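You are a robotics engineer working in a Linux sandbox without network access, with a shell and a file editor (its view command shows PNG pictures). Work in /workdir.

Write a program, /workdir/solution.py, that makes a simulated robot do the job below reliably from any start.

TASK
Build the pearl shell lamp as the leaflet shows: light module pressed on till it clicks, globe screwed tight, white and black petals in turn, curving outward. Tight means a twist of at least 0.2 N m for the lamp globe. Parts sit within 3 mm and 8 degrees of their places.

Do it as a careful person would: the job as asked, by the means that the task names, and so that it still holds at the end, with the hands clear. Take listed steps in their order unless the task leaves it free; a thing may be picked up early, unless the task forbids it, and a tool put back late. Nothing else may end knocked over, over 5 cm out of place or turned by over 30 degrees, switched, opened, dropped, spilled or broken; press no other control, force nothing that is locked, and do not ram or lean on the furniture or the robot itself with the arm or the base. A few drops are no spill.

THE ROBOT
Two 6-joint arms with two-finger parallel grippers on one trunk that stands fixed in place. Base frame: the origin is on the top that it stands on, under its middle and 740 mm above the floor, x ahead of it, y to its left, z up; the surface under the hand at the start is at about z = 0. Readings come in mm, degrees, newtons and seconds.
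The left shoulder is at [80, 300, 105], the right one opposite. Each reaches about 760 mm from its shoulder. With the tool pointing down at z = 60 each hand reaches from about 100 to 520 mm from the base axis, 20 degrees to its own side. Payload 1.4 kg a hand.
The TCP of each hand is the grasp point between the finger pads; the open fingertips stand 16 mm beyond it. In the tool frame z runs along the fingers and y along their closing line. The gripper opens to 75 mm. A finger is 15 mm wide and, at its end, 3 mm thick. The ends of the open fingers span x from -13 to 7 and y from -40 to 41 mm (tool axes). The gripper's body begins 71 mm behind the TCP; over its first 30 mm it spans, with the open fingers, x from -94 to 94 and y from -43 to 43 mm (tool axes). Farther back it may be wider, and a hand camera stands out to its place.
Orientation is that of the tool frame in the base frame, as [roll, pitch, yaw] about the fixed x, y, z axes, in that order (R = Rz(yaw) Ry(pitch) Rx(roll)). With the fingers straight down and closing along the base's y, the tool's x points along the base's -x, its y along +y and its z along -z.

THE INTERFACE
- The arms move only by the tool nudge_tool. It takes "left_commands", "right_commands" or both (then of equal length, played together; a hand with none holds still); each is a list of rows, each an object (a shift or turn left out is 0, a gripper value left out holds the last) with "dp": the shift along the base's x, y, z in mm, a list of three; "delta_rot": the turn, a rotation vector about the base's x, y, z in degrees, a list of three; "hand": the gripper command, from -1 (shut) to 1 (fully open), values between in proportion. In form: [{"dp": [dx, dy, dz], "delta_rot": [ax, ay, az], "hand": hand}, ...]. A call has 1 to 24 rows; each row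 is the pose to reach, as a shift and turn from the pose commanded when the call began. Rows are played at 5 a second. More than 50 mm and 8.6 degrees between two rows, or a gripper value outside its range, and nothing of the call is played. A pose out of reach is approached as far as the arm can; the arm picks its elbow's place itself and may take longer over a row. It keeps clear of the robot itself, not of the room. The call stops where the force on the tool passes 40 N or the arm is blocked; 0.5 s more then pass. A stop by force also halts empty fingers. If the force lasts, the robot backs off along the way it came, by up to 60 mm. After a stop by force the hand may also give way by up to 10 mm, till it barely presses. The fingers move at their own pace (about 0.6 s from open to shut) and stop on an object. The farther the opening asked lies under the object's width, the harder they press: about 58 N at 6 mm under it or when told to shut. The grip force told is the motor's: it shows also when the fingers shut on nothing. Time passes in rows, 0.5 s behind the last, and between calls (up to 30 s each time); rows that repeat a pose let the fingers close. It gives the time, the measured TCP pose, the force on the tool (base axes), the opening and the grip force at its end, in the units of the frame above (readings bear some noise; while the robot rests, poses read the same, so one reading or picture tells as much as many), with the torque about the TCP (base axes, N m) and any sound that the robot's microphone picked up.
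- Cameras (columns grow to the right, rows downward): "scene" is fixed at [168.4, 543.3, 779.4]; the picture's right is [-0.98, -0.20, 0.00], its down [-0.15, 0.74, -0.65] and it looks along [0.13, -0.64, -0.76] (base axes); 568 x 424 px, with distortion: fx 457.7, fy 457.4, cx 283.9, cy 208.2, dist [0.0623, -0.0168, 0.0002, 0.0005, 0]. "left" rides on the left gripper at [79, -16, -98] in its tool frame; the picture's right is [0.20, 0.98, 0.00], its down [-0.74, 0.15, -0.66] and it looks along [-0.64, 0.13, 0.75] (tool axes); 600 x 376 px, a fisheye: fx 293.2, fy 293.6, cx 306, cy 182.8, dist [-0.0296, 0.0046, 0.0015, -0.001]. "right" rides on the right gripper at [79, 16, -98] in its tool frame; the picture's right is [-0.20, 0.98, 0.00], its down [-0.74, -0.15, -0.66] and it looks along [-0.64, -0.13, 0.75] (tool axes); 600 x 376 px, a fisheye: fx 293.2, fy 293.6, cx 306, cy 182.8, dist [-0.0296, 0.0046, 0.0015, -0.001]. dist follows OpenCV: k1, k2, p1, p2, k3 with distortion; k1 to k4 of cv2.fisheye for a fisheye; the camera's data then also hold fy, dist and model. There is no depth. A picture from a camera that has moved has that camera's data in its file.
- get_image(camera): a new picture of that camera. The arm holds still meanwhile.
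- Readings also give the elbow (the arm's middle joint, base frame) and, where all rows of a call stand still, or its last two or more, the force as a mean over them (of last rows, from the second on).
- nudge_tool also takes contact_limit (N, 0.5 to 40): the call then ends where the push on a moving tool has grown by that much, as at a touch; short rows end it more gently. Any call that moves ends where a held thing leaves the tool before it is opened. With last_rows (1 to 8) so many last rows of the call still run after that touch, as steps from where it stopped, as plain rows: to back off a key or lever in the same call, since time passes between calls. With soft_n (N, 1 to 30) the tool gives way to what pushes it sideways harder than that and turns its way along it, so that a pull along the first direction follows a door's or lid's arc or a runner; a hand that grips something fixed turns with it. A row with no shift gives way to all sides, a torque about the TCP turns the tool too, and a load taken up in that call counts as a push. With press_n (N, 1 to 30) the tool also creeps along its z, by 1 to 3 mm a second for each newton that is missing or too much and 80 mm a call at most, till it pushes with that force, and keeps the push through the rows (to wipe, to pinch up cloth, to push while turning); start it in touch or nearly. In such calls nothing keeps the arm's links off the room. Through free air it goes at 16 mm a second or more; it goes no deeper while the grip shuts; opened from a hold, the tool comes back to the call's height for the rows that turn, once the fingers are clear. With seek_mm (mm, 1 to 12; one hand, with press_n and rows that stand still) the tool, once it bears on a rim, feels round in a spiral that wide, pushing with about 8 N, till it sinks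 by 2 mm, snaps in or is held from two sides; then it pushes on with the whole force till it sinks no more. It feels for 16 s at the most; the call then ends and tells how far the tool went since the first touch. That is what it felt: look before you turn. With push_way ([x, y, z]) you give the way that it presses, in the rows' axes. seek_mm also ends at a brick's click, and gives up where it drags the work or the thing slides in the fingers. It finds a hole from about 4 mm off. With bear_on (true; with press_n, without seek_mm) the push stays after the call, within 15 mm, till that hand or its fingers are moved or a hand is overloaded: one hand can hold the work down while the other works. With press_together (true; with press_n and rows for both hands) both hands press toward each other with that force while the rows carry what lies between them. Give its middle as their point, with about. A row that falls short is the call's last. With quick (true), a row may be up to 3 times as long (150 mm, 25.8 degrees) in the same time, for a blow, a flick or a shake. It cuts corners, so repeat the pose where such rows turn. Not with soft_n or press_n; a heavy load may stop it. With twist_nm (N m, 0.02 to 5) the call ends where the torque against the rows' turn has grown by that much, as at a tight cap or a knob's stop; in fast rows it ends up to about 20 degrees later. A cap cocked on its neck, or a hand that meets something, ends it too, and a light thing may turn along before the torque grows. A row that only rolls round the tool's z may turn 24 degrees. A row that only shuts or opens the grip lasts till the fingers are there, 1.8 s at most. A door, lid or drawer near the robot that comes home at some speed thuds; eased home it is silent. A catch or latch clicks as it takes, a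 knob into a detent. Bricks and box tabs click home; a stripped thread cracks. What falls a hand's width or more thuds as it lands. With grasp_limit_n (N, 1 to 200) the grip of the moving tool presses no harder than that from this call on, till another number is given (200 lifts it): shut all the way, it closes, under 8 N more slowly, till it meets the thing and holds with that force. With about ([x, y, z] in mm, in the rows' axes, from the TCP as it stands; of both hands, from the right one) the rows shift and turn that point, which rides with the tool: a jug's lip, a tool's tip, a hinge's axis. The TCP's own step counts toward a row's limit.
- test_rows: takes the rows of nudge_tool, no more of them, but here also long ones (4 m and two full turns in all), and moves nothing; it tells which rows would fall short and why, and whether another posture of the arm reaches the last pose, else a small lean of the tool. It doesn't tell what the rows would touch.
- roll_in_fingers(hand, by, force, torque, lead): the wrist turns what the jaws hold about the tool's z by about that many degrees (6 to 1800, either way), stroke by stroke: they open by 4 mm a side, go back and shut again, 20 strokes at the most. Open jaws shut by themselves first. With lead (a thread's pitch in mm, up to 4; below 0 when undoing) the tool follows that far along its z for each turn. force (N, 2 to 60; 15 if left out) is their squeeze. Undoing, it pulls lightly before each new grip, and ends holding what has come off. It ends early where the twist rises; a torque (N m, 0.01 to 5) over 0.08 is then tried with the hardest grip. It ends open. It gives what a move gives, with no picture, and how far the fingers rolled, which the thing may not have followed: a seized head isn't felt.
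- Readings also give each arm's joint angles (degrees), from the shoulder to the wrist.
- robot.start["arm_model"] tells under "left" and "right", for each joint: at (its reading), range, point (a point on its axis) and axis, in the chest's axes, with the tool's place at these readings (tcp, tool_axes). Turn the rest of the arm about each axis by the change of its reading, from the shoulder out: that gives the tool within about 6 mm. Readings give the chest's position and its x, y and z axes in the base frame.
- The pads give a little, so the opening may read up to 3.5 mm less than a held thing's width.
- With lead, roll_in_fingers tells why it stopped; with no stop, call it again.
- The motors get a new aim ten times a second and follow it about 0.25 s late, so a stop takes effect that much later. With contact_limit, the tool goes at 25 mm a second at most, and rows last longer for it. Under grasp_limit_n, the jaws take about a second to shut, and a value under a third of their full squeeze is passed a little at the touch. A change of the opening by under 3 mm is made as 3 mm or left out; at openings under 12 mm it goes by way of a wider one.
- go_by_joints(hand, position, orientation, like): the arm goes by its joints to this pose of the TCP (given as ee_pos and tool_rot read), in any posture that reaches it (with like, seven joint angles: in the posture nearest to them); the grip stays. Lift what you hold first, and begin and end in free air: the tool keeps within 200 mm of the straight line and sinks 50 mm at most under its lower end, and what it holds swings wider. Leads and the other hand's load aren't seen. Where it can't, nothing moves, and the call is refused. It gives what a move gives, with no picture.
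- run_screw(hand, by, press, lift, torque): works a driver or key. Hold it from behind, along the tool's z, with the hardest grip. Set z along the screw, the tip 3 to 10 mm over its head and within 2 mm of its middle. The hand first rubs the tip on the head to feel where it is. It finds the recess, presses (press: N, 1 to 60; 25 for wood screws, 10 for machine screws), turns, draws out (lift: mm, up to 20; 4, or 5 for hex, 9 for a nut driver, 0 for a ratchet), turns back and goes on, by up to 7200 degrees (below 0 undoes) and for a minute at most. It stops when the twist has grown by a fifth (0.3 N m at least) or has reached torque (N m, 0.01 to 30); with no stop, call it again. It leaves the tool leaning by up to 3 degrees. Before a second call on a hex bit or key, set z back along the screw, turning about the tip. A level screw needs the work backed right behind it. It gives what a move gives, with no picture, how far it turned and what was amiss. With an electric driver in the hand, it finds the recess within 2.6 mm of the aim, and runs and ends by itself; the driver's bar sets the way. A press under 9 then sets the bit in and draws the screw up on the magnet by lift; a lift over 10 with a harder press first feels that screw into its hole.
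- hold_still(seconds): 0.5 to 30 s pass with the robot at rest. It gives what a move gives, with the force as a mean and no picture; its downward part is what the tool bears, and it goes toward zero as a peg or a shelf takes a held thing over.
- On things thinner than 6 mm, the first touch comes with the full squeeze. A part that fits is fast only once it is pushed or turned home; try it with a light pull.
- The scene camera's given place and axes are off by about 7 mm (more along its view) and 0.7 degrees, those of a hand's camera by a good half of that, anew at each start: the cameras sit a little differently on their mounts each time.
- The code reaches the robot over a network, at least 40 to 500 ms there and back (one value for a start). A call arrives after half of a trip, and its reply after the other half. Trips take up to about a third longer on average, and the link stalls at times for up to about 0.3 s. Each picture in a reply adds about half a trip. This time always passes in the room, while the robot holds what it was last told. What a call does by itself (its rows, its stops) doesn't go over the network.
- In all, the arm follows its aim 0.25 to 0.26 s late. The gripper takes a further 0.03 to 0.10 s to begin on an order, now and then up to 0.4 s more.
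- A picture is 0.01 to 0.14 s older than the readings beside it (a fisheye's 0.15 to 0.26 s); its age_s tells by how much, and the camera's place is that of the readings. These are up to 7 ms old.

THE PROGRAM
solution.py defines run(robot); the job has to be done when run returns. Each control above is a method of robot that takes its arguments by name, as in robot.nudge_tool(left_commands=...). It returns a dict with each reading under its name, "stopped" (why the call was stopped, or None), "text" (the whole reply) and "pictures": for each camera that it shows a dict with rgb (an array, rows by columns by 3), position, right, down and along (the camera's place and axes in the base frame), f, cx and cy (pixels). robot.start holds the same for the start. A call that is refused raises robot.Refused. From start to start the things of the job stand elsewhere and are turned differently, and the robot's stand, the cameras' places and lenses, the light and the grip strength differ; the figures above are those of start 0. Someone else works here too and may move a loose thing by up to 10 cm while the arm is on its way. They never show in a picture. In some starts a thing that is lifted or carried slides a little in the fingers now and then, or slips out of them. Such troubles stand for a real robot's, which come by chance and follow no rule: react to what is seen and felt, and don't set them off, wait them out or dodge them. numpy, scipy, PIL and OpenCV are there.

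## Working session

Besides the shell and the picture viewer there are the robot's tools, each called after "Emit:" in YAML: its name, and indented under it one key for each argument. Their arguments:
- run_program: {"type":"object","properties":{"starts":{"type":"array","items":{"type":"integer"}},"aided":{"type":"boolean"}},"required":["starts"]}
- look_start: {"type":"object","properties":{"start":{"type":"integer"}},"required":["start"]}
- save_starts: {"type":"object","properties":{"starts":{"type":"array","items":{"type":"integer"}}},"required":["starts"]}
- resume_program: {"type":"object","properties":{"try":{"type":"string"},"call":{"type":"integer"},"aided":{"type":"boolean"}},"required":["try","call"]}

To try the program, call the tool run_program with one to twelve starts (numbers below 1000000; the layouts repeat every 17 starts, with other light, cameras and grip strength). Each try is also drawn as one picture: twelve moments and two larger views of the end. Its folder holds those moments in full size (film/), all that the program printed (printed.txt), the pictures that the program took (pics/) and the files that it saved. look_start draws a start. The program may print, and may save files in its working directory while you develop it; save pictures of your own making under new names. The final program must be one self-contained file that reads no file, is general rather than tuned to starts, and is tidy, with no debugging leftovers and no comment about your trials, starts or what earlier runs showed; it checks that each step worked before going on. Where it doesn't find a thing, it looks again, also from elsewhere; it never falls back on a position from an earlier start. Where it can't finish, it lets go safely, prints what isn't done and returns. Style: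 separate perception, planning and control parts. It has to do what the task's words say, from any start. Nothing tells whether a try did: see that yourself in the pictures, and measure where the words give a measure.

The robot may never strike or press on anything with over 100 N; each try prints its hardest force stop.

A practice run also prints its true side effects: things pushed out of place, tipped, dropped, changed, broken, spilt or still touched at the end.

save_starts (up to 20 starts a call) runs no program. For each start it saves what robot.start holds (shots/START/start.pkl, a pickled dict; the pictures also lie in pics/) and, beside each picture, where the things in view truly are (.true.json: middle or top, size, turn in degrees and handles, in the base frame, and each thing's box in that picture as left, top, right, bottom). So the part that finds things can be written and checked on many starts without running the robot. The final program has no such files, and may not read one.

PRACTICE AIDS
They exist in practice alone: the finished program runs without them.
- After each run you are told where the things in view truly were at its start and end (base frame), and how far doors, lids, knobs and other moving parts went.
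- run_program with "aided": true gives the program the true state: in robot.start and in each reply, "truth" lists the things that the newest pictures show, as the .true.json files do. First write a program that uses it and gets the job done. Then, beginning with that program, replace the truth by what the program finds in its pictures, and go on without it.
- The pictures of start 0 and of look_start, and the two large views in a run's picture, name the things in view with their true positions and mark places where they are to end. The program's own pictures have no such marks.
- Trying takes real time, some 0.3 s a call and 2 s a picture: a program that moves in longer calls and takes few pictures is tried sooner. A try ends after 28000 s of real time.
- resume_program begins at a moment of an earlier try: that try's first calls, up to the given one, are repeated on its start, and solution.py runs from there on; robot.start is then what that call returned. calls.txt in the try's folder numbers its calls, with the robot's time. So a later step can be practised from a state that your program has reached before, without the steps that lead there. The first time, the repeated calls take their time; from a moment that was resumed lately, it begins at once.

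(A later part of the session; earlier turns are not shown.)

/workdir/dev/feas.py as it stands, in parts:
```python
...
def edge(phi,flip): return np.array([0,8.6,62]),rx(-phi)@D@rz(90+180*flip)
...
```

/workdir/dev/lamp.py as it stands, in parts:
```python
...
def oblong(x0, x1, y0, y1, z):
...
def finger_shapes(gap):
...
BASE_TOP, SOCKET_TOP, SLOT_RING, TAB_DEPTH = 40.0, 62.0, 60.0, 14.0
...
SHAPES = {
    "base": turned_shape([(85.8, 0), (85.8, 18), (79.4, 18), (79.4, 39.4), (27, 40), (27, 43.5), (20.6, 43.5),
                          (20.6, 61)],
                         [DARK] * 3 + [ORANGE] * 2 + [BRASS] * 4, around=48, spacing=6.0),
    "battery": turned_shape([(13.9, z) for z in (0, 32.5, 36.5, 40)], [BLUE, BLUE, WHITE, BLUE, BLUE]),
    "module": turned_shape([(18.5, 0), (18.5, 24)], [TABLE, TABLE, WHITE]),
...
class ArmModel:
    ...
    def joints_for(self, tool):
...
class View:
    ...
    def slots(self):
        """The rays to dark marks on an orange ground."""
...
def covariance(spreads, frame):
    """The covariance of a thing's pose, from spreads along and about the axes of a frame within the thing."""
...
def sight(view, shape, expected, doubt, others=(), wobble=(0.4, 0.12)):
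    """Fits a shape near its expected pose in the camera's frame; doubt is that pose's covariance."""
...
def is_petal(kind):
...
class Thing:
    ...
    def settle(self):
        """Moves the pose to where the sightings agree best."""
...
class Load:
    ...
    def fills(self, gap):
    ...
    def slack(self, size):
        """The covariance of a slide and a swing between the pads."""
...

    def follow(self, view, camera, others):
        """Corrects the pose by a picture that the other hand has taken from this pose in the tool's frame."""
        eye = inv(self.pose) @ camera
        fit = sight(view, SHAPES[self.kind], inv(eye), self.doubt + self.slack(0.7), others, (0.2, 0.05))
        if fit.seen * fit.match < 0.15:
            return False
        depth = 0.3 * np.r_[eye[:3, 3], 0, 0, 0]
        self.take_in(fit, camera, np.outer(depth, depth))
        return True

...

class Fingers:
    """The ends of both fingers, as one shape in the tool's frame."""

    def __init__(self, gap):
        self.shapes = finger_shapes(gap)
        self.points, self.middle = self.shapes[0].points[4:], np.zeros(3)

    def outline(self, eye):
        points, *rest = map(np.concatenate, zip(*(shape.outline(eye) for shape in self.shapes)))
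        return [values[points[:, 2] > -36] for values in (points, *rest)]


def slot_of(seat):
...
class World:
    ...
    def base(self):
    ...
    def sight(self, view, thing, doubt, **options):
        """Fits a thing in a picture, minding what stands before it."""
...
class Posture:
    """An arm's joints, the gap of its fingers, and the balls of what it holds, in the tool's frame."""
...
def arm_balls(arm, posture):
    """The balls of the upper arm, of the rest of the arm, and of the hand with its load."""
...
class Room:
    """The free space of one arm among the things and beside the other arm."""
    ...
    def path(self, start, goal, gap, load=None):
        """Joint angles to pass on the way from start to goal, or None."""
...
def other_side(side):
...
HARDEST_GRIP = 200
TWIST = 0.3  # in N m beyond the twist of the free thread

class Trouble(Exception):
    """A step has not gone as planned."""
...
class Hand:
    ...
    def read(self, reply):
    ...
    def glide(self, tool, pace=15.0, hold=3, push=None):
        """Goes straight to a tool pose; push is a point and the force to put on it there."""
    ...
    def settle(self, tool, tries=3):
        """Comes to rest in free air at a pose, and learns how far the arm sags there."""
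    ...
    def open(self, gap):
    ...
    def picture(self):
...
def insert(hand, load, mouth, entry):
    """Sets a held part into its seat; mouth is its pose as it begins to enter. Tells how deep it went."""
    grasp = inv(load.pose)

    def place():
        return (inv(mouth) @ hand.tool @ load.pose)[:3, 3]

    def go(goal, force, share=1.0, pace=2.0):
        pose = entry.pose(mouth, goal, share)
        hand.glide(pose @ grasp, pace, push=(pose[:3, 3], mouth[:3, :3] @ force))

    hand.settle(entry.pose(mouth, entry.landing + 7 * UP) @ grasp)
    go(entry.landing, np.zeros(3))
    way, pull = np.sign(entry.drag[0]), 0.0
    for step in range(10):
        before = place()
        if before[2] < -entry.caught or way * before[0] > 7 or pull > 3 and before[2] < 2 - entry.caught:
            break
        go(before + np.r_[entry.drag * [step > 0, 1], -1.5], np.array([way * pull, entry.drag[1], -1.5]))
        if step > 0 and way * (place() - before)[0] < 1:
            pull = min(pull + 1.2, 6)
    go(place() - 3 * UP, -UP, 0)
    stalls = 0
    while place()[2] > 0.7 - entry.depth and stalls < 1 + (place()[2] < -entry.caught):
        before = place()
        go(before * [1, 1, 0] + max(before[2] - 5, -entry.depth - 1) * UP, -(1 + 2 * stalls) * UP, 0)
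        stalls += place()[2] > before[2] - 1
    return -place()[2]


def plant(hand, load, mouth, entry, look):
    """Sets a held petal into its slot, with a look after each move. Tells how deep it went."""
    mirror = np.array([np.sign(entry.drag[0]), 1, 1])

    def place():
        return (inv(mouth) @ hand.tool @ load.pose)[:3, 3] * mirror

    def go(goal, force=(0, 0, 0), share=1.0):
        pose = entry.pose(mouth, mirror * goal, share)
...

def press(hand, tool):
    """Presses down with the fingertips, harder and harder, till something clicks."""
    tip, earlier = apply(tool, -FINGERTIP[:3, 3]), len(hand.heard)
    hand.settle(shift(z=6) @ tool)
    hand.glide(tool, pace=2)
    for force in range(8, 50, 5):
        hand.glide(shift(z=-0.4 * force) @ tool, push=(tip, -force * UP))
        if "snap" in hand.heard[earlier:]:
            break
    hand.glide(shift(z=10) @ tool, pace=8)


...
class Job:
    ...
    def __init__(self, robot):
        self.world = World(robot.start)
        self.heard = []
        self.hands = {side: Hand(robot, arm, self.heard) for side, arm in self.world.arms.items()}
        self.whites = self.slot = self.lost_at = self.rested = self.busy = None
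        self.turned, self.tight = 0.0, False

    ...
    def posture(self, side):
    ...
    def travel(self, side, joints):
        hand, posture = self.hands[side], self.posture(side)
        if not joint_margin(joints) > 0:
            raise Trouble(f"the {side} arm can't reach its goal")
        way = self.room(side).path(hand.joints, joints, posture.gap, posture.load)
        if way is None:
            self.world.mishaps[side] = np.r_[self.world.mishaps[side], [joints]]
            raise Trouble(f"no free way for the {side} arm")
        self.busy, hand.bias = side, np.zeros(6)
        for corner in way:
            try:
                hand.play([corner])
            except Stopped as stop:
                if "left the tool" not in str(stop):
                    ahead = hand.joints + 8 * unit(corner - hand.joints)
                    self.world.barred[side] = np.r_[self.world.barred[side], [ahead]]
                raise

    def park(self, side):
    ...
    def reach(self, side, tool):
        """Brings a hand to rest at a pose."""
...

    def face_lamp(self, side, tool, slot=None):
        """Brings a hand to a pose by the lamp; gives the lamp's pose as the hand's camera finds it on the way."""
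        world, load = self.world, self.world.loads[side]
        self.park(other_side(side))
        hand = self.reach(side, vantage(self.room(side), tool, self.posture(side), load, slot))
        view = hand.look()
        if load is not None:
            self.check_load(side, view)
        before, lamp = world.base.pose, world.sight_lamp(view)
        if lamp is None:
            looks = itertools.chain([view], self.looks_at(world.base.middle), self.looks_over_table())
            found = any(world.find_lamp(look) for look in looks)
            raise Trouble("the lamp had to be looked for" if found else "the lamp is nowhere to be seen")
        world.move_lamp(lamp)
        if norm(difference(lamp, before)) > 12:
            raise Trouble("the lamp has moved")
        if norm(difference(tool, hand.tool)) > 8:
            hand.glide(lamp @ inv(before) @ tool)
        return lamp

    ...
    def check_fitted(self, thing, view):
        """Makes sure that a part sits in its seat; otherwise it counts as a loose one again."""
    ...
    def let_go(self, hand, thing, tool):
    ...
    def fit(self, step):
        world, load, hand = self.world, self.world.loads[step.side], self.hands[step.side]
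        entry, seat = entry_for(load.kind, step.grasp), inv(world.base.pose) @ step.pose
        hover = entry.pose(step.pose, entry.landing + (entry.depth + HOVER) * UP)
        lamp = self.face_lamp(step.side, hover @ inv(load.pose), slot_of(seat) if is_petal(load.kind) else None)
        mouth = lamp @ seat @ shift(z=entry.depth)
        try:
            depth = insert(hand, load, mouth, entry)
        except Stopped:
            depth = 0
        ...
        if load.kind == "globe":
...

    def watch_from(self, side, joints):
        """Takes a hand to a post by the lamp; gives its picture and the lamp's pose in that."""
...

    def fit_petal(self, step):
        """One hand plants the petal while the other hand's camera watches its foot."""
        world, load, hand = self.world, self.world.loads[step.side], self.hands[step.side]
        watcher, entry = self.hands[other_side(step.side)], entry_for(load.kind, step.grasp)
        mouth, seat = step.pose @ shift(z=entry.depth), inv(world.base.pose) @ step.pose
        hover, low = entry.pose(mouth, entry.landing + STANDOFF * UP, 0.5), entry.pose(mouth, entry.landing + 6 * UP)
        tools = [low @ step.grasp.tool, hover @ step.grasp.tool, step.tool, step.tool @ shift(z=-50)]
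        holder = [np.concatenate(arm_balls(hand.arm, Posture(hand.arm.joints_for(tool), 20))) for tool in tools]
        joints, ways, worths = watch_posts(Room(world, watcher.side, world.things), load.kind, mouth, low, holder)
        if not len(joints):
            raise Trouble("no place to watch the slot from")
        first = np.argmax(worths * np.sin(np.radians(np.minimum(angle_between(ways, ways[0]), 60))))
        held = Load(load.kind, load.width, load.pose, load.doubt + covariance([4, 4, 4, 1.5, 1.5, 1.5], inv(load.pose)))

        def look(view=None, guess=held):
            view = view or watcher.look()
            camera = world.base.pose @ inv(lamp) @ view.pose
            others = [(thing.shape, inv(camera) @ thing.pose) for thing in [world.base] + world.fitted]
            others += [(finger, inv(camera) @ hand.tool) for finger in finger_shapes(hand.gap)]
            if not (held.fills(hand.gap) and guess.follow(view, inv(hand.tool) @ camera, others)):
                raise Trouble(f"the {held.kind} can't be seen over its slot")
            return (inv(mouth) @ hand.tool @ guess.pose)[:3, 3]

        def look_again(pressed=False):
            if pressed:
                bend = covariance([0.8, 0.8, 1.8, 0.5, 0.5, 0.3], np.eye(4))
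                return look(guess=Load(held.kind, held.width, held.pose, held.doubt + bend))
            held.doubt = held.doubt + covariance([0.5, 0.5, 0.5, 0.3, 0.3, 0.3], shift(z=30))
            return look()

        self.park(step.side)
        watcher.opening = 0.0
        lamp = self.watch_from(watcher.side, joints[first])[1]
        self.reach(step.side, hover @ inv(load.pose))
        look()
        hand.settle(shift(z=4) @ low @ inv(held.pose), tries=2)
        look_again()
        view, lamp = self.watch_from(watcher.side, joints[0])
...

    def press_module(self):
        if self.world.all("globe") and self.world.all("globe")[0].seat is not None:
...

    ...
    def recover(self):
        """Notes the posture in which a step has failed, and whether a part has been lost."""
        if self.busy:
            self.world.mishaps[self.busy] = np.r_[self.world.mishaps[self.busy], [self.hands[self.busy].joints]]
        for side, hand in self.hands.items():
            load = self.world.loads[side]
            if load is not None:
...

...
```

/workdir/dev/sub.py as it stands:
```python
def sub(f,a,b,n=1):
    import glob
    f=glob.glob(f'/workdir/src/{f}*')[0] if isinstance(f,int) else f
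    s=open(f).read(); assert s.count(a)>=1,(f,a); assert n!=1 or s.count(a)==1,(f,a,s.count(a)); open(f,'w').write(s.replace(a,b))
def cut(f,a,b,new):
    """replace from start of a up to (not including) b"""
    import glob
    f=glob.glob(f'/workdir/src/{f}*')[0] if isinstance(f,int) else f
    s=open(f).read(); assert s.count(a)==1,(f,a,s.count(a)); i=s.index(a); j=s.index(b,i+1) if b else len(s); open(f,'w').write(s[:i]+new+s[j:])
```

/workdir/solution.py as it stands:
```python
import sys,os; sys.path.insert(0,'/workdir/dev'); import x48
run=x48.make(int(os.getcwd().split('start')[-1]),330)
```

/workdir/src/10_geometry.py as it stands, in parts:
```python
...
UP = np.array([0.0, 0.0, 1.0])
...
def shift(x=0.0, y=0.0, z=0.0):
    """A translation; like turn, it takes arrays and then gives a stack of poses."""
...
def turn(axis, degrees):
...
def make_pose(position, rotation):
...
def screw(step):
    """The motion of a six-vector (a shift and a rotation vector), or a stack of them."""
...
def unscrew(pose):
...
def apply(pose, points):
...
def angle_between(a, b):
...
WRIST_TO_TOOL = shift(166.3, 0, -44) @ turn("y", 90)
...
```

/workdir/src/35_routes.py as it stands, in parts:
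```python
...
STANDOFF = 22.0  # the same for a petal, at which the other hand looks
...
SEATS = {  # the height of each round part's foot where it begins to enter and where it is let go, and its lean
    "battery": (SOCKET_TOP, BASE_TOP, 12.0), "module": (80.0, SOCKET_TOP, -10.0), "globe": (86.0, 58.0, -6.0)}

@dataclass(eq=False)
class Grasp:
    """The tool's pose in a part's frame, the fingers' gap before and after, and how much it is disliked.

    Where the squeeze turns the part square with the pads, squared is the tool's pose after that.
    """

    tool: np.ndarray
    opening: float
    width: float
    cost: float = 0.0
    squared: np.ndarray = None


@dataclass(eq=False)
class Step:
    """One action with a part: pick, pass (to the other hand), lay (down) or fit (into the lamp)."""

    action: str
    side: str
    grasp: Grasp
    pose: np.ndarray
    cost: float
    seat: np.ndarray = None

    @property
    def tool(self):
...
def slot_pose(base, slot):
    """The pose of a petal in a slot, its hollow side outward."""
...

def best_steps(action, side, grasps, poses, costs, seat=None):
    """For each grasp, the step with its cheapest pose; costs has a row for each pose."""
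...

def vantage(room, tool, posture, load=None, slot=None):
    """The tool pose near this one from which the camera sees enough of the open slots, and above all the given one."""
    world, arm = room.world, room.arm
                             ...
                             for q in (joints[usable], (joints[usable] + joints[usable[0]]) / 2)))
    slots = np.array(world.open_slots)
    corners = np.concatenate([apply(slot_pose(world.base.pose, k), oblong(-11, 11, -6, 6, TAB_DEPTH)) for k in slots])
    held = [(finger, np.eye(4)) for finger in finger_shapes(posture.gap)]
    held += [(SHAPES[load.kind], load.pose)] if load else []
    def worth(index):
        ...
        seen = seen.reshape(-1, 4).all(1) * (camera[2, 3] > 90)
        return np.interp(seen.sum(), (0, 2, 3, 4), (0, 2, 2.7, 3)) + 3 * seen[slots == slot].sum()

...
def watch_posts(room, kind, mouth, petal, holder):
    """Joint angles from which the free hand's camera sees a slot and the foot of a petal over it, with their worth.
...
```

```bash
cd /workdir; python - <<'EOF'
import sys; sys.path.insert(0,'dev')
from sub import *
# ---- perception: Load
cut(25,'''    def follow(self, view, camera, others):''','''class Fingers:''','''    def best_fit(self, view, camera, search, others, wobble):
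        """The part as a picture from this pose in the tool's frame shows it, even if it has swung or slid."""
        fits = []
        for swing, drop in ((0, 0), (10, 0), (-10, 0), (0, 6), (22, 0), (-22, 0), (38, 0), (-38, 0)):
            guess = inv(camera) @ shift(z=8 + drop) @ turn("y", swing) @ shift(z=-8) @ self.pose
            fits.append(sight(view, SHAPES[self.kind], guess, search, others, wobble))
            if fits[0].quality > 0.7:
                break
        return max(fits, key=lambda fit: fit.quality + (0.35 if fit.good else 0.1) * (fit is fits[0]))

    def take_in(self, fit, camera, blur):
        miss = fit.offset - fit.weights @ unscrew(inv(camera @ fit.pose) @ self.pose)
        for size in (0.2, 1.5, 8):
            doubt = self.doubt + self.slack(size)
            spread = inv(fit.weights @ (doubt + blur) @ fit.weights.T + np.eye(6))
            if miss @ spread @ miss < 20:
                break
        gain = doubt @ fit.weights.T @ spread
        self.pose, self.doubt = self.pose @ screw(gain @ miss), doubt - gain @ fit.weights @ doubt

    def refine(self, view, camera, others=(), wobble=(0.3, 0.1)):
        """Corrects the pose by a picture taken from this pose in the tool's frame; tells whether the part was seen."""
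        search = self.doubt + self.slack(1.5) + covariance(np.repeat(wobble, 3), inv(self.pose) @ camera)
        fit = self.best_fit(view, camera, search, others, wobble)
        if fit.good:
            self.take_in(fit, camera, 0)
        return fit.good

    def follow(self, view, camera, others):
        """The same for a picture from the other hand, which tells little of the part's distance."""
        fit = self.best_fit(view, camera, self.doubt + self.slack(0.7), others, (0.2, 0.05))
        seen = fit.seen * fit.match > 0.15
        if seen:
            depth = 0.3 * np.r_[(inv(self.pose) @ camera)[:3, 3], 0, 0, 0]
            self.take_in(fit, camera, np.outer(depth, depth))
        return seen

    def swing_like(self, other):
        """Takes on another estimate's turn about the pads."""
        pads = np.array([0, 0, 8.0])
        self.pose = shift(*pads) @ make_pose(0, other.pose[:3, :3]) @ shift(*-apply(inv(self.pose), pads))


''')
# ---- control
cut(40,'def plant(','def press(','''class Watch:
    """One hand's camera following the petal that the other holds. Places are in the frame of the slot's mouth."""

    def __init__(self, world, watcher, holder, mouth):
        self.world, self.watcher, self.holder, self.mouth = world, watcher, holder, mouth
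        load = world.loads[holder.side]
        self.held = replace(load, doubt=load.doubt + covariance([4, 4, 4, 1.5, 1.5, 1.5], inv(load.pose)))
        self.camera = None

    def aim(self, view, lamp):
        """Notes where the camera is, by the lamp's pose in its picture."""
        self.camera = self.world.base.pose @ inv(lamp) @ view.pose

    def look(self, pressed=False, view=None):
        """The place of the petal's foot. A pressing arm bends unseen by its readings, so that look isn't kept."""
        held, holder, world = self.held, self.holder, self.world
        if pressed:
            held = replace(held, doubt=held.doubt + covariance([0.8, 0.8, 1.8, 0.5, 0.5, 0.3], np.eye(4)))
        else:
            held.doubt = held.doubt + covariance([0.5, 0.5, 0.5, 0.3, 0.3, 0.3], shift(z=30))
        others = [(thing.shape, thing.pose) for thing in [world.base] + world.fitted]
        others += [(finger, holder.tool) for finger in finger_shapes(holder.gap)]
        others = [(shape, inv(self.camera) @ pose) for shape, pose in others]
        if not (held.fills(holder.gap) and held.follow(view or self.watcher.look(), inv(holder.tool) @ self.camera, others)):
            raise Trouble(f"the {held.kind} can't be seen over its slot")
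        return (inv(self.mouth) @ holder.tool @ held.pose)[:3, 3]

    def raise_by(self, height):
        """Moves the estimate along the line of sight, by as much as lifts it so high."""
        pose = self.holder.tool @ self.held.pose
        ray = self.camera[:3, 3] - pose[:3, 3]
        self.held.pose = inv(self.holder.tool) @ shift(*ray * height / ray[2]) @ pose


def plant(hand, watch, entry):
    """Feels a held petal into its slot, with a look after each move. Tells how deep it went.

    The tab's lowest corner first touches the base's top, which shows how far off it is seen. It is then set down
    till it sinks into the slot, hops along that to its end, and is pushed home upright.
    """
    mirror = np.array([entry.way, 1, 1])
    top = -apply(entry.pose(np.eye(4), np.zeros(3)), oblong(-7.5, 7.5, -2, 2, 0))[:, 2].min()

    def tool(place, share):
        return entry.pose(watch.mouth, mirror * place, share) @ inv(watch.held.pose)

    def hover(place):
        for _ in range(2):
            hand.settle(tool(place, 1), tries=1)
            if norm(mirror * watch.look() - place) < 2.5:
                break

    def push(place, share):
        hand.glide(tool(place, share), 2.5)
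        return mirror * watch.look(pressed=True)

    x, y, _ = mirror * entry.landing
    hover([x, PROBE, top + 4])
    for low in (top - 5, top - 9, top - 13):
        place = push([x, PROBE, low], 1)
        if place[2] > low + 2.5:
            break
    hand.glide(shift(z=6) @ hand.tool, 4, hold=0)
    watch.raise_by(np.clip(0.8 * (top - place[2]), -4, 4))
    aims = y + np.linspace(-3, 3, 31)
    chances = np.exp(-((aims - y) / 2.1) ** 2)
    for _ in range(5):
        aim = aims[chances.argmax()]
        hover([x, aim + 0.5, top + 4])
        place = push([x, aim, top - 5], 1)
        if place[2] < top - 1.6:
            break
        chances *= np.prod([1 - 0.7 * np.exp(-((aims - tried) / 0.7) ** 2) for tried in (aim, place[1])], 0)
    else:
        return 0.0
    sideways = np.array([0.35, 0.87, 0])
    place = push(place + [1, -0.5, -4], sideways)
    for lift in (-1, -0.2, 0.6, 1.3):
        if place[2] < -2.8 or place[2] > 1.2 and place[0] > 0:
            break
        hand.glide(tool(place + [4.5, 0, lift], sideways), 6, hold=1)
        place = push(place + [4.5, 0, -4], sideways)
    for _ in range(6):
        before, place = place, push(np.maximum(place - 7 * UP, -entry.depth - 3), 0)
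        if place[2] > min(before[2] - 0.7, -1.5) or place[2] < 2.5 - entry.depth:
            break
    return -place[2]


''')
sub(40,"TWIST = 0.3 ","PROBE = 11.0  # how far outside its slot a petal first touches the base\nTWIST = 0.3 ")
cut(40,"    way, pull = np.sign(entry.drag[0]), 0.0","    go(place() - 3 * UP, -UP, 0)\n    stalls = 0\n    while place()[2] > 0.7 - entry.depth and stalls < 1 + (",'''    way, pull = entry.way, 0.0
    for step in range(10):
        before = place()
        if before[2] < -CAUGHT or way * before[0] > 7 or pull > 3 and before[2] < 2 - CAUGHT:
            break
        go(before + [1.5 * way * (step > 0), 0, -1.5], np.array([way * pull, 0, -1.5]))
        if step > 0 and way * (place() - before)[0] < 1:
            pull = min(pull + 1.2, 4.8)
''')
sub(40,"-entry.caught","-CAUGHT")
sub(40,"PROBE = 11.0","CAUGHT = 5.0  # the depth at which a round part can no longer miss its seat\nPROBE = 11.0")
# ---- routes
cut(35,'@dataclass\nclass Entry:','def best_steps','''@dataclass
class Entry:
    """How a part finds its seat: it leans, and lands short of the mouth on its lowest edge.

    It then goes one way along x till it sinks in, is set upright and is lowered to its full depth.
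    """

    lean: np.ndarray
    landing: np.ndarray
    way: float
    depth: float

    def pose(self, mouth, place, share=1.0):
        return mouth @ shift(*place) @ screw(np.r_[0, 0, 0, share * self.lean])


def entry_for(kind, grasp):
    """The way leads away from the wrist. A peg leans into it, a cap leans back."""
    way = -1.0 if apply(grasp.tool, inv(WRIST_TO_TOOL)[:3, 3])[0] > 0 else 1.0
    if is_petal(kind):
        return Entry(np.array([20, 15 * way, 0]), np.array([-3.0 * way, 0.7, 0]), way, TAB_DEPTH)
    mouth, rest, lean = SEATS[kind]
    return Entry(np.array([0, lean * way, 0]), np.array([-2.5 * way, 0, 0]), way, mouth - rest)


''')
sub(35,'''def vantage(room, tool, posture, load=None, slot=None):
    """The tool pose near this one from which the camera sees enough of the open slots, and above all the given one."""''','''def vantage(room, tool, posture, load=None):
    """The tool pose near this one from which the camera sees enough of the open slots."""''')
sub(35,'''    slots = np.array(world.open_slots)
    corners = np.concatenate([apply(slot_pose(world.base.pose, k), oblong(-11, 11, -6, 6, TAB_DEPTH)) for k in slots])
''','''    corners = np.concatenate([apply(slot_pose(world.base.pose, slot), oblong(-11, 11, -6, 6, TAB_DEPTH))
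                              for slot in world.open_slots])
''')
sub(35," + 3 * seen[slots == slot].sum()","")
# ---- job
sub(50,"def face_lamp(self, side, tool, slot=None):","def face_lamp(self, side, tool):")
sub(50,"self.posture(side), load, slot))","self.posture(side), load))")
sub(50,", slot_of(seat) if is_petal(load.kind) else None)",")")
cut(50,"    def fit_petal(self, step):","    def press_module",'''    def fit_petal(self, step):
        """One hand plants the petal while the other hand's camera watches its foot, from two posts in turn."""
        world, load, hand = self.world, self.world.loads[step.side], self.hands[step.side]
        watcher, entry = self.hands[other_side(step.side)], entry_for(load.kind, step.grasp)
        mouth = step.pose @ shift(z=entry.depth)
        hover, low = entry.pose(mouth, entry.landing + STANDOFF * UP, 0.5), entry.pose(mouth, entry.landing + 10 * UP)
        posts = watch_pair(world, step, hover, low)
        if not posts:
            raise Trouble("no place to watch the slot from")
        watch, watcher.opening, depth = Watch(world, watcher, hand, mouth), 0.0, 0.0
        self.park(step.side)
        watch.aim(*self.watch_from(watcher.side, posts[0]))
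        self.reach(step.side, hover @ inv(load.pose))
        try:
            watch.look()
            hand.settle(low @ inv(watch.held.pose), tries=2)
            watch.look()
            view, lamp = self.watch_from(watcher.side, posts[1])
            watch.aim(view, lamp)
            watch.look(view=view)
            for _ in range(2):
                depth = plant(hand, watch, entry)
                if depth > entry.depth - 4:
                    break
                hand.glide(shift(z=7 + max(depth, 0)) @ hand.tool, pace=5)
            else:
                raise Trouble(f"the {load.kind} has not gone in well")
        except Trouble:
            load.swing_like(watch.held)
            hand.glide(shift(z=np.clip((hover - hand.tool @ watch.held.pose)[2, 3], 5, 40)) @ hand.tool, pace=6)
            raise
        tool, thing = hand.tool, Thing(load.kind, step.pose, seat=inv(world.base.pose) @ step.pose)
        hand.glide(shift(z=-1) @ tool)
        self.let_go(hand, thing, tool)
        self.check_fitted(thing, watcher.look())

''')
sub(50,"self.whites = self.slot = self.lost_at = self.rested = self.busy = None","self.whites = self.slot = self.lost_at = self.rested = None")
sub(50,"self.busy, hand.bias = side, np.zeros(6)","hand.bias = np.zeros(6)")
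sub(50,'''        """Notes the posture in which a step has failed, and whether a part has been lost."""
        if self.busy:
            self.world.mishaps[self.busy] = np.r_[self.world.mishaps[self.busy], [self.hands[self.busy].joints]]
        for side, hand in self.hands.items():
''','''        """Notes the postures in which a step has failed, and whether a part has been lost."""
        for side, hand in self.hands.items():
            self.world.mishaps[side] = np.r_[self.world.mishaps[side], [hand.joints]]
''')
sub(50,"        self.busy = None\n","")
s=open('src/35_routes.py').read()
s+='''

def watch_pair(world, step, hover, low):
    """Two posts far apart, the better one last, from which to watch a petal go from hover by way of low to its seat."""
    kind, arm = world.loads[step.side].kind, world.arms[step.side]
    tools = np.array([low @ step.grasp.tool, hover @ step.grasp.tool, step.tool, step.tool @ shift(z=-50)])
    holder = np.concatenate(arm_balls(arm, Posture(arm.joints_for(tools), 20)), 1)
    room = Room(world, other_side(step.side), world.things)
    joints, ways, worths = watch_posts(room, kind, step.pose @ shift(z=TAB_DEPTH), low, holder)
    if not len(joints):
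        return []
    return [joints[np.argmax(worths * np.sin(np.radians(np.minimum(angle_between(ways, ways[0]), 60))))], joints[0]]
'''
open('src/35_routes.py','w').write(s)
EOF
head -26 src/10_geometry.py; sed -n 49,54p src/10_geometry.py; grep -n "def covariance" -A8 src/*.py; grep -n "^def oblong" -A4 src/*.py; grep -n "\.drag\|\.caught\|busy" src/*.py dev/wrap.py dev/plan*.py
```

```text
"""Builds the pearl shell lamp: battery, light module, globe, white petals, black petals.

Lengths are in mm and angles in degrees. A pose is a 4 x 4 matrix in the base frame.
The file has five parts: geometry, perception, planning, control and the job itself.
"""
import heapq
import itertools
import re
from collections import Counter
from contextlib import suppress
from dataclasses import dataclass, field
from functools import cached_property, lru_cache, partial

import cv2
import numpy as np
from numpy.linalg import inv, norm
from scipy.linalg import block_diag
from scipy.optimize import least_squares, linear_sum_assignment
from scipy.spatial import cKDTree
from scipy.spatial.distance import cdist
from scipy.spatial.transform import Rotation

# ======================================================================================
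# GEOMETRY: poses, the arms' kinematics and the shapes of the things
# ======================================================================================

def make_pose(position, rotation):
    pose = shift(*np.moveaxis(np.asarray(position, float), -1, 0))
    pose[..., :3, :3] = rotation
    return pose


src/20_vision.py:227:def covariance(spreads, frame):
src/20_vision.py-228-    """The covariance of a thing's pose, from spreads along and about the axes of a frame within the thing."""
src/20_vision.py-229-    rotation = frame[:3, :3]
src/20_vision.py-230-    lever = np.cross(frame[:3, 3], rotation.T).T * np.pi / 180
src/20_vision.py-231-    carry = np.block([[rotation, lever], [np.zeros((3, 3)), rotation]]) * spreads
src/20_vision.py-232-    return carry @ carry.T
src/20_vision.py-233-
src/20_vision.py-234-
src/20_vision.py-235-def find_edges(view, pixels, normals, materials, reach):
src/15_shapes.py:89:def oblong(x0, x1, y0, y1, z):
src/15_shapes.py-90-    return [(x0, y0, z), (x1, y0, z), (x1, y1, z), (x0, y1, z)]
src/15_shapes.py-91-
src/15_shapes.py-92-
src/15_shapes.py-93-
```

```bash
cd /workdir; ls; wc -l src/*.py; cat build.sh; cat dev/wrap.py
```

```text
build.sh
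dev
pics
runs
shots
solution.py
src
start0
view
   140 src/10_geometry.py
   135 src/15_shapes.py
   370 src/20_vision.py
   413 src/25_world.py
   169 src/30_room.py
   470 src/35_routes.py
   269 src/40_control.py
   463 src/50_job.py
  2429 total
#!/bin/bash
cat /workdir/src/*.py > /workdir/dev/lamp.py
"""dev harness: traces the job, stores checkpoints and views; solution.py = 'from wrap import *'"""
import sys,pickle,time,contextlib,traceback,os,re,glob,copy,json
sys.path.insert(0,'/workdir/dev')
import lamp
from lamp import *
NAME={'lamp base':'base','lamp battery':'battery','light module':'module','lamp globe':'globe','white shell petal':'white petal','black shell petal':'black petal'}
class Log:
    def __init__(s,robot,n=0): s.r=robot; s.start=robot.start; s.Refused=robot.Refused; s.n=n; s.log=[]; s.t=0; s.last=robot.start; s.pic=0; s.truth=robot.start.get('truth',[])
    def __getattr__(s,name):
        f=getattr(s.r,name)
        def g(**k):
            r=f(**k); s.n+=1; s.t=r.get('time_s',s.t); s.truth=r.get('truth') or s.truth
            lite={a:b for a,b in r.items() if a not in('pictures',)}
            if name=='get_image':
                s.pic+=1; p=r['pictures'][k['camera']]; lite['pic']={a:b for a,b in p.items() if a!='rgb'}; os.makedirs('v',exist_ok=True); cv2.imwrite(f'v/{s.n}.png',p['rgb'][...,::-1]); s.lastpic=s.n
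            else: s.last=r
            if r.get('heard'): print(f'   [{s.n}] heard',r['heard'])
            s.log.append((s.n,name,k,lite)); return r
        return g
R=None; EV=[]
def f1(x): return np.array2string(np.asarray(x,float),precision=1,suppress_small=True,max_line_width=200).replace('  ',' ').replace('  ',' ')
def near(kind,p):
    T=[t for t in R.truth if NAME.get(t['name'])==kind]
    if not T: return None
    t=min(T,key=lambda t:norm(np.array(t['centre'])-p)); return t
def cen(kind,pose): return apply(pose,[0,13.5,49] if is_petal(kind) else [0,0,{'base':31,'battery':20,'module':12,'globe':39}[kind]])
def tr(kind,pose):
    c=cen(kind,pose); t=near(kind,c)
    return '' if t is None else f"truth {t['centre']} tilt {t['tilt']} err {f1(c-t['centre'])} dtilt {angle_between(pose[:3,2],UP)-t['tilt']:.1f}"
def hook(owner,name,after=None,before=None):
    f=getattr(owner,name)
    def g(*a,**k):
        c=before(*a,**k) if before else None
        r=f(*a,**k)
        if after: after(r,c,*a,**k)
        return r
    setattr(owner,name,g)
def say(*a): print(f'[{R.n} {R.t:.0f}s]',*a,flush=True)
def strip(job):
    j=copy.copy(job); j.__dict__.pop("stages",None); j.hands={h:copy.copy(x) for h,x in job.hands.items()}
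    for x in j.hands.values(): x.robot=None
    return j
Camera.__getstate__=lambda s:{**s.__dict__,'grid':None,'field':None}
def _set(s,d): s.__dict__.update(d); s.grid=s.rays(np.stack(np.meshgrid(np.arange(600),np.arange(376)),-1)).astype(np.float32); s.field=((s.grid[...,2]>.56)&(np.arange(376)<290)[:,None]).astype(np.uint8)*255
Camera.__setstate__=_set
LAST=[]
def install():
    def ck(job,action):
        os.makedirs('ck',exist_ok=True); pickle.dump(strip(job),open(f'ck/{R.n}.pkl','wb'))
        if R.n>LIMIT[0] or STOP[0](job): raise SystemExit
    hook(Job,'advance',before=ck)
    hook(Job,'survey',after=lambda r,c,j:say('survey: base',f1(j.world.base.pose[:2,3]),'missing',j.world.missing()))
    hook(Job,'search',before=lambda j,k,n=None:say('search',k,n is not None and f1(n)))
    hook(Job,'pick',before=lambda j,t,s:say('PICK',t.kind,s.side,f'cost {s.cost:.1f} w {s.grasp.width} open {s.grasp.opening} gc {s.grasp.cost:.1f} at',f1(t.middle),'down',f1(angle_between(s.tool[:3,2],-UP))))
    hook(Job,'hand_over',before=lambda j,h,s:say('PASS',f'cost {s.cost:.1f}',f1(s.pose[:3,3])))
    hook(Job,'lay',before=lambda j,s:say('LAY',s.side,f'cost {s.cost:.1f}',f1(s.pose[:3,3])))
    hook(Job,'fit',before=lambda j,s:say('FIT',s.side,f'cost {s.cost:.1f}',f1(s.pose[:3,3]),'down',f1(angle_between(s.tool[:3,2],-UP))))
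    hook(Job,'press_module',before=lambda j:say('PRESS'),after=lambda r,c,j:say('  clicked',j.clicked))
    hook(Job,'screw_globe',before=lambda j:say('SCREW'),after=lambda r,c,j:say('  tight',j.tight))
    hook(Job,'take',before=lambda j,h,k,g,p:say('  take',tr(k,p)),after=lambda r,c,j,h,k,g,p:say('  gap',h.gap,'slip',f1(unscrew(r.pose@g.tool))))
    hook(World,'sight_lamp',after=lambda r,c,w,v:say('  lamp',r is not None,'slots',LAST[-1].marks,'seen %.2f m %.2f'%(LAST[-1].seen,LAST[-1].match),tr('base',r) if r is not None else ''))
    hook(World,'sight_fitted',after=lambda r,c,w,v,t:say('  fitted',t.kind,r is not None and f1(unscrew(r)),'seen %.2f m %.2f'%(LAST[-1].seen,LAST[-1].match),tr(t.kind,t.pose)))
    hook(lamp,'vantage',after=lambda r,c,room,tool,*a:say('  vantage',f1(difference(r,tool)[:3])) if norm(difference(r,tool))>1 else 0)
    def sg(r,c,view,shape,expected,doubt,others=(),wobble=None):
        LAST.append(r); del LAST[:-9]
    hook(lamp,'sight',after=sg)
    def rf0(l,view,camera,*a): LAST.clear(); return copy.copy(l)
    def rf(r,c,l,view,camera,others=(),wobble=(.3,.1)):
        b=max(LAST,key=lambda f:f.quality); EV.append(dict(k='load',n=R.lastpic,before=c,after=copy.copy(l),camera=camera,others=others,wobble=wobble,side=view.arm.side,gap=view.gap))
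        say('  load','own' if not others else 'other',r,len(LAST),'seen %.2f q %.2f'%(b.seen,b.quality),'step',f1(unscrew(inv(c.pose)@l.pose)),'sd',f1(np.sqrt(np.diag(l.doubt))),tr(l.kind,view.pose@inv(camera)@l.pose))
    hook(Load,'refine',after=rf,before=rf0)
    def ws(r,c,w,view,thing,doubt,**k):
        if R.n>45: EV.append(dict(k='thing',n=getattr(view,'n',0),kind=thing.kind,before=inv(view.pose)@thing.pose,after=r.pose,doubt=doubt,side=view.arm.side,gap=view.gap,seen=r.seen,match=r.match,slots=r.marks))
    hook(World,'sight',after=ws)
    hook(Hand,'picture',after=lambda r,c,h:setattr(r,'n',R.n))
    def ins0(hand,load,mouth,entry,*a):
        P=[]; g=hand.glide
        def gl(*a,**k): g(*a,**k); P.append((inv(mouth)@hand.tool@load.pose)[:3,3])
        hand.glide=gl; return P
    def ins(r,P,hand,*a): del hand.glide; say('  insert',f1(r),' '.join(f1(p) for p in P),R.last[hand.side+'_ft_force'])
    hook(lamp,'turn_stroke',after=lambda r,c,h,s,f,split=1:say('  stroke',len(s),'tilt %.0f'%angle_between(s[0][:3,2],-UP),f1(r),'twist',[x[3].get(h.side+'_moment') for x in R.log[-4:] if 'twist_nm' in x[2]],[x[3].get('stopped') for x in R.log[-4:] if 'twist_nm' in x[2]]))
    hook(lamp,'insert',after=ins,before=ins0)
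    hook(Job,'fit_petal',before=lambda j,s:(say('FITP',s.side,f'cost {s.cost:.1f}',f1(s.pose[:3,3]),'az %.0f'%heading(s.pose[:,1]),'down',f1(angle_between(s.tool[:3,2],-UP))),G.update(step=s,toured=False,mouth=s.pose@shift(z=14),hand=j.hands[s.side])))
    hook(lamp,'watch_posts',after=lambda r,c,*a:G.update(posts=r))
    def fo(r,c,l,view,camera,others):
        b=LAST[-1]; h=G['hand']; M=inv(G['mouth'])@h.tool; d=(M@camera)[:3,3]
        EV.append(dict(k='load',n=view.n,before=c,after=copy.copy(l),camera=camera,others=others,side=view.arm.side,gap=view.gap,M=M,follow=True,tag=G.get('tag')))
        eye='%.0f/%.0f/%.0f'%(wrapped(heading(d)-90),90-angle_between(d,UP),norm(d)); new=norm(d-G.get('d',0))>5; G['d']=d; i1=lambda x:','.join('%.0f'%v for v in x); d1=lambda x:','.join('%.1f'%v for v in x)
        say(G.get('tag') or '','' if r else 'MISS','m%.0f'%(100*b.match),'eye '+eye+' s%.2f'%b.seen if new else '',G.pop('cmd',''),'at',d1((M@l.pose)[:3,3]),'r',i1(unscrew(M@l.pose)[3:]),'st',d1(((M@l.pose)-(M@c.pose))[:3,3]),'Fz %.0f'%R.last[h.side+'_ft_force'][2],'err'+tr(l.kind,h.tool@l.pose).split('err')[-1] if new else '')
    hook(Load,'follow',after=fo,before=lambda l,*a:copy.copy(l))
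    def tour(hand,load,mouth,entry,look):
        if G['toured'] or not G.get('tour'): return
        G['toured']=True; job=G['job']; w=job.hands[other_side(hand.side)]; J,D,Wo=G['posts']; world=job.world
        hand.settle(entry.pose(mouth,entry.landing+6*UP)@inv(load.pose),tries=2); look(); ch=[0]
        for k in range(G['tour']):
            ch.append(int(np.argmax(np.sqrt(Wo)*np.min([angle_between(D,D[c]) for c in ch],0))))
            try:
                job.travel(w.side,J[ch[-1]]); w.play([w.aim]*3); v=w.look(); L=world.sight_lamp(v)
                if L is None: continue
                cam=world.base.pose@inv(L)@v.pose
                others=[(t.shape,inv(cam)@t.pose) for t in [world.base]+world.fitted]+[(f,inv(cam)@hand.tool) for f in finger_shapes(hand.gap)]
                l=copy.copy(load); l.doubt=l.doubt+covariance([2,2,2,1.5,1.5,1.5],shift(z=30)); G['tag']='T%.1f'%Wo[ch[-1]]; l.follow(v,inv(hand.tool)@cam,others); G['tag']=None
            except Trouble as t: say('tour',t)
        job.travel(w.side,J[0]); w.play([w.aim]*3)
    def gl0(h,tool,pace=15.,hold=3,push=None):
        if push and 'mouth' in G: G['cmd']='go '+','.join('%.1f'%v for v in apply(inv(G['mouth']),push[0]))+' F '+','.join('%.1f'%v for v in G['mouth'][:3,:3].T@push[1])
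    hook(Hand,'glide',before=gl0)
    hook(lamp,'plant',before=tour,after=lambda r,c,*a:say('  planted',f1(r)))
G={}
LIMIT=[10**9]; STOP=[lambda job:False]
def make(resume=None,limit=10**9,stop=None,prepare=None):
    LIMIT[0]=limit
    if stop: STOP[0]=stop
    def run(robot):
        global R
        R=Log(robot); install(); job=None; t0=time.process_time()
        with open('out.txt','w') as f, contextlib.redirect_stdout(f):
            try:
                if resume:
                    job=pickle.load(open(f'/workdir/runs/{resume[0]}/ck/{resume[1]}.pkl','rb')); R.n=resume[1]
                    for h in job.hands.values(): h.robot=R; h.__dict__.pop('glide',None)
                else: job=Job(R)
                G['job']=job
                if prepare: prepare(job)
                job.run()
            except SystemExit: say('stopped by harness')
            except BaseException: traceback.print_exc(file=f)
            finally:
                say('END cpu %.0f'%(time.process_time()-t0)); pickle.dump(dict(log=R.log,ev=EV,arms=job.world.arms),open('log.pkl','wb'))
        L=open('out.txt').read().splitlines(); print(sum('Trying' in l for l in L),'troubles;',' | '.join(L[-2:])[-200:])
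    return run
def petals_only(job,skip_white=False):
    job.survey(); W=job.world; b=W.base.pose
    for k,z in(('battery',40),('module',62),('globe',44)): W.things.append(Thing(k,b@shift(z=z),seat=shift(z=z)))
    job.heard.append('snap'); job.tight=True
    if skip_white:
        st=job.stages; job.stages=lambda:[s for s in st() if 'white' not in s[0]]
```

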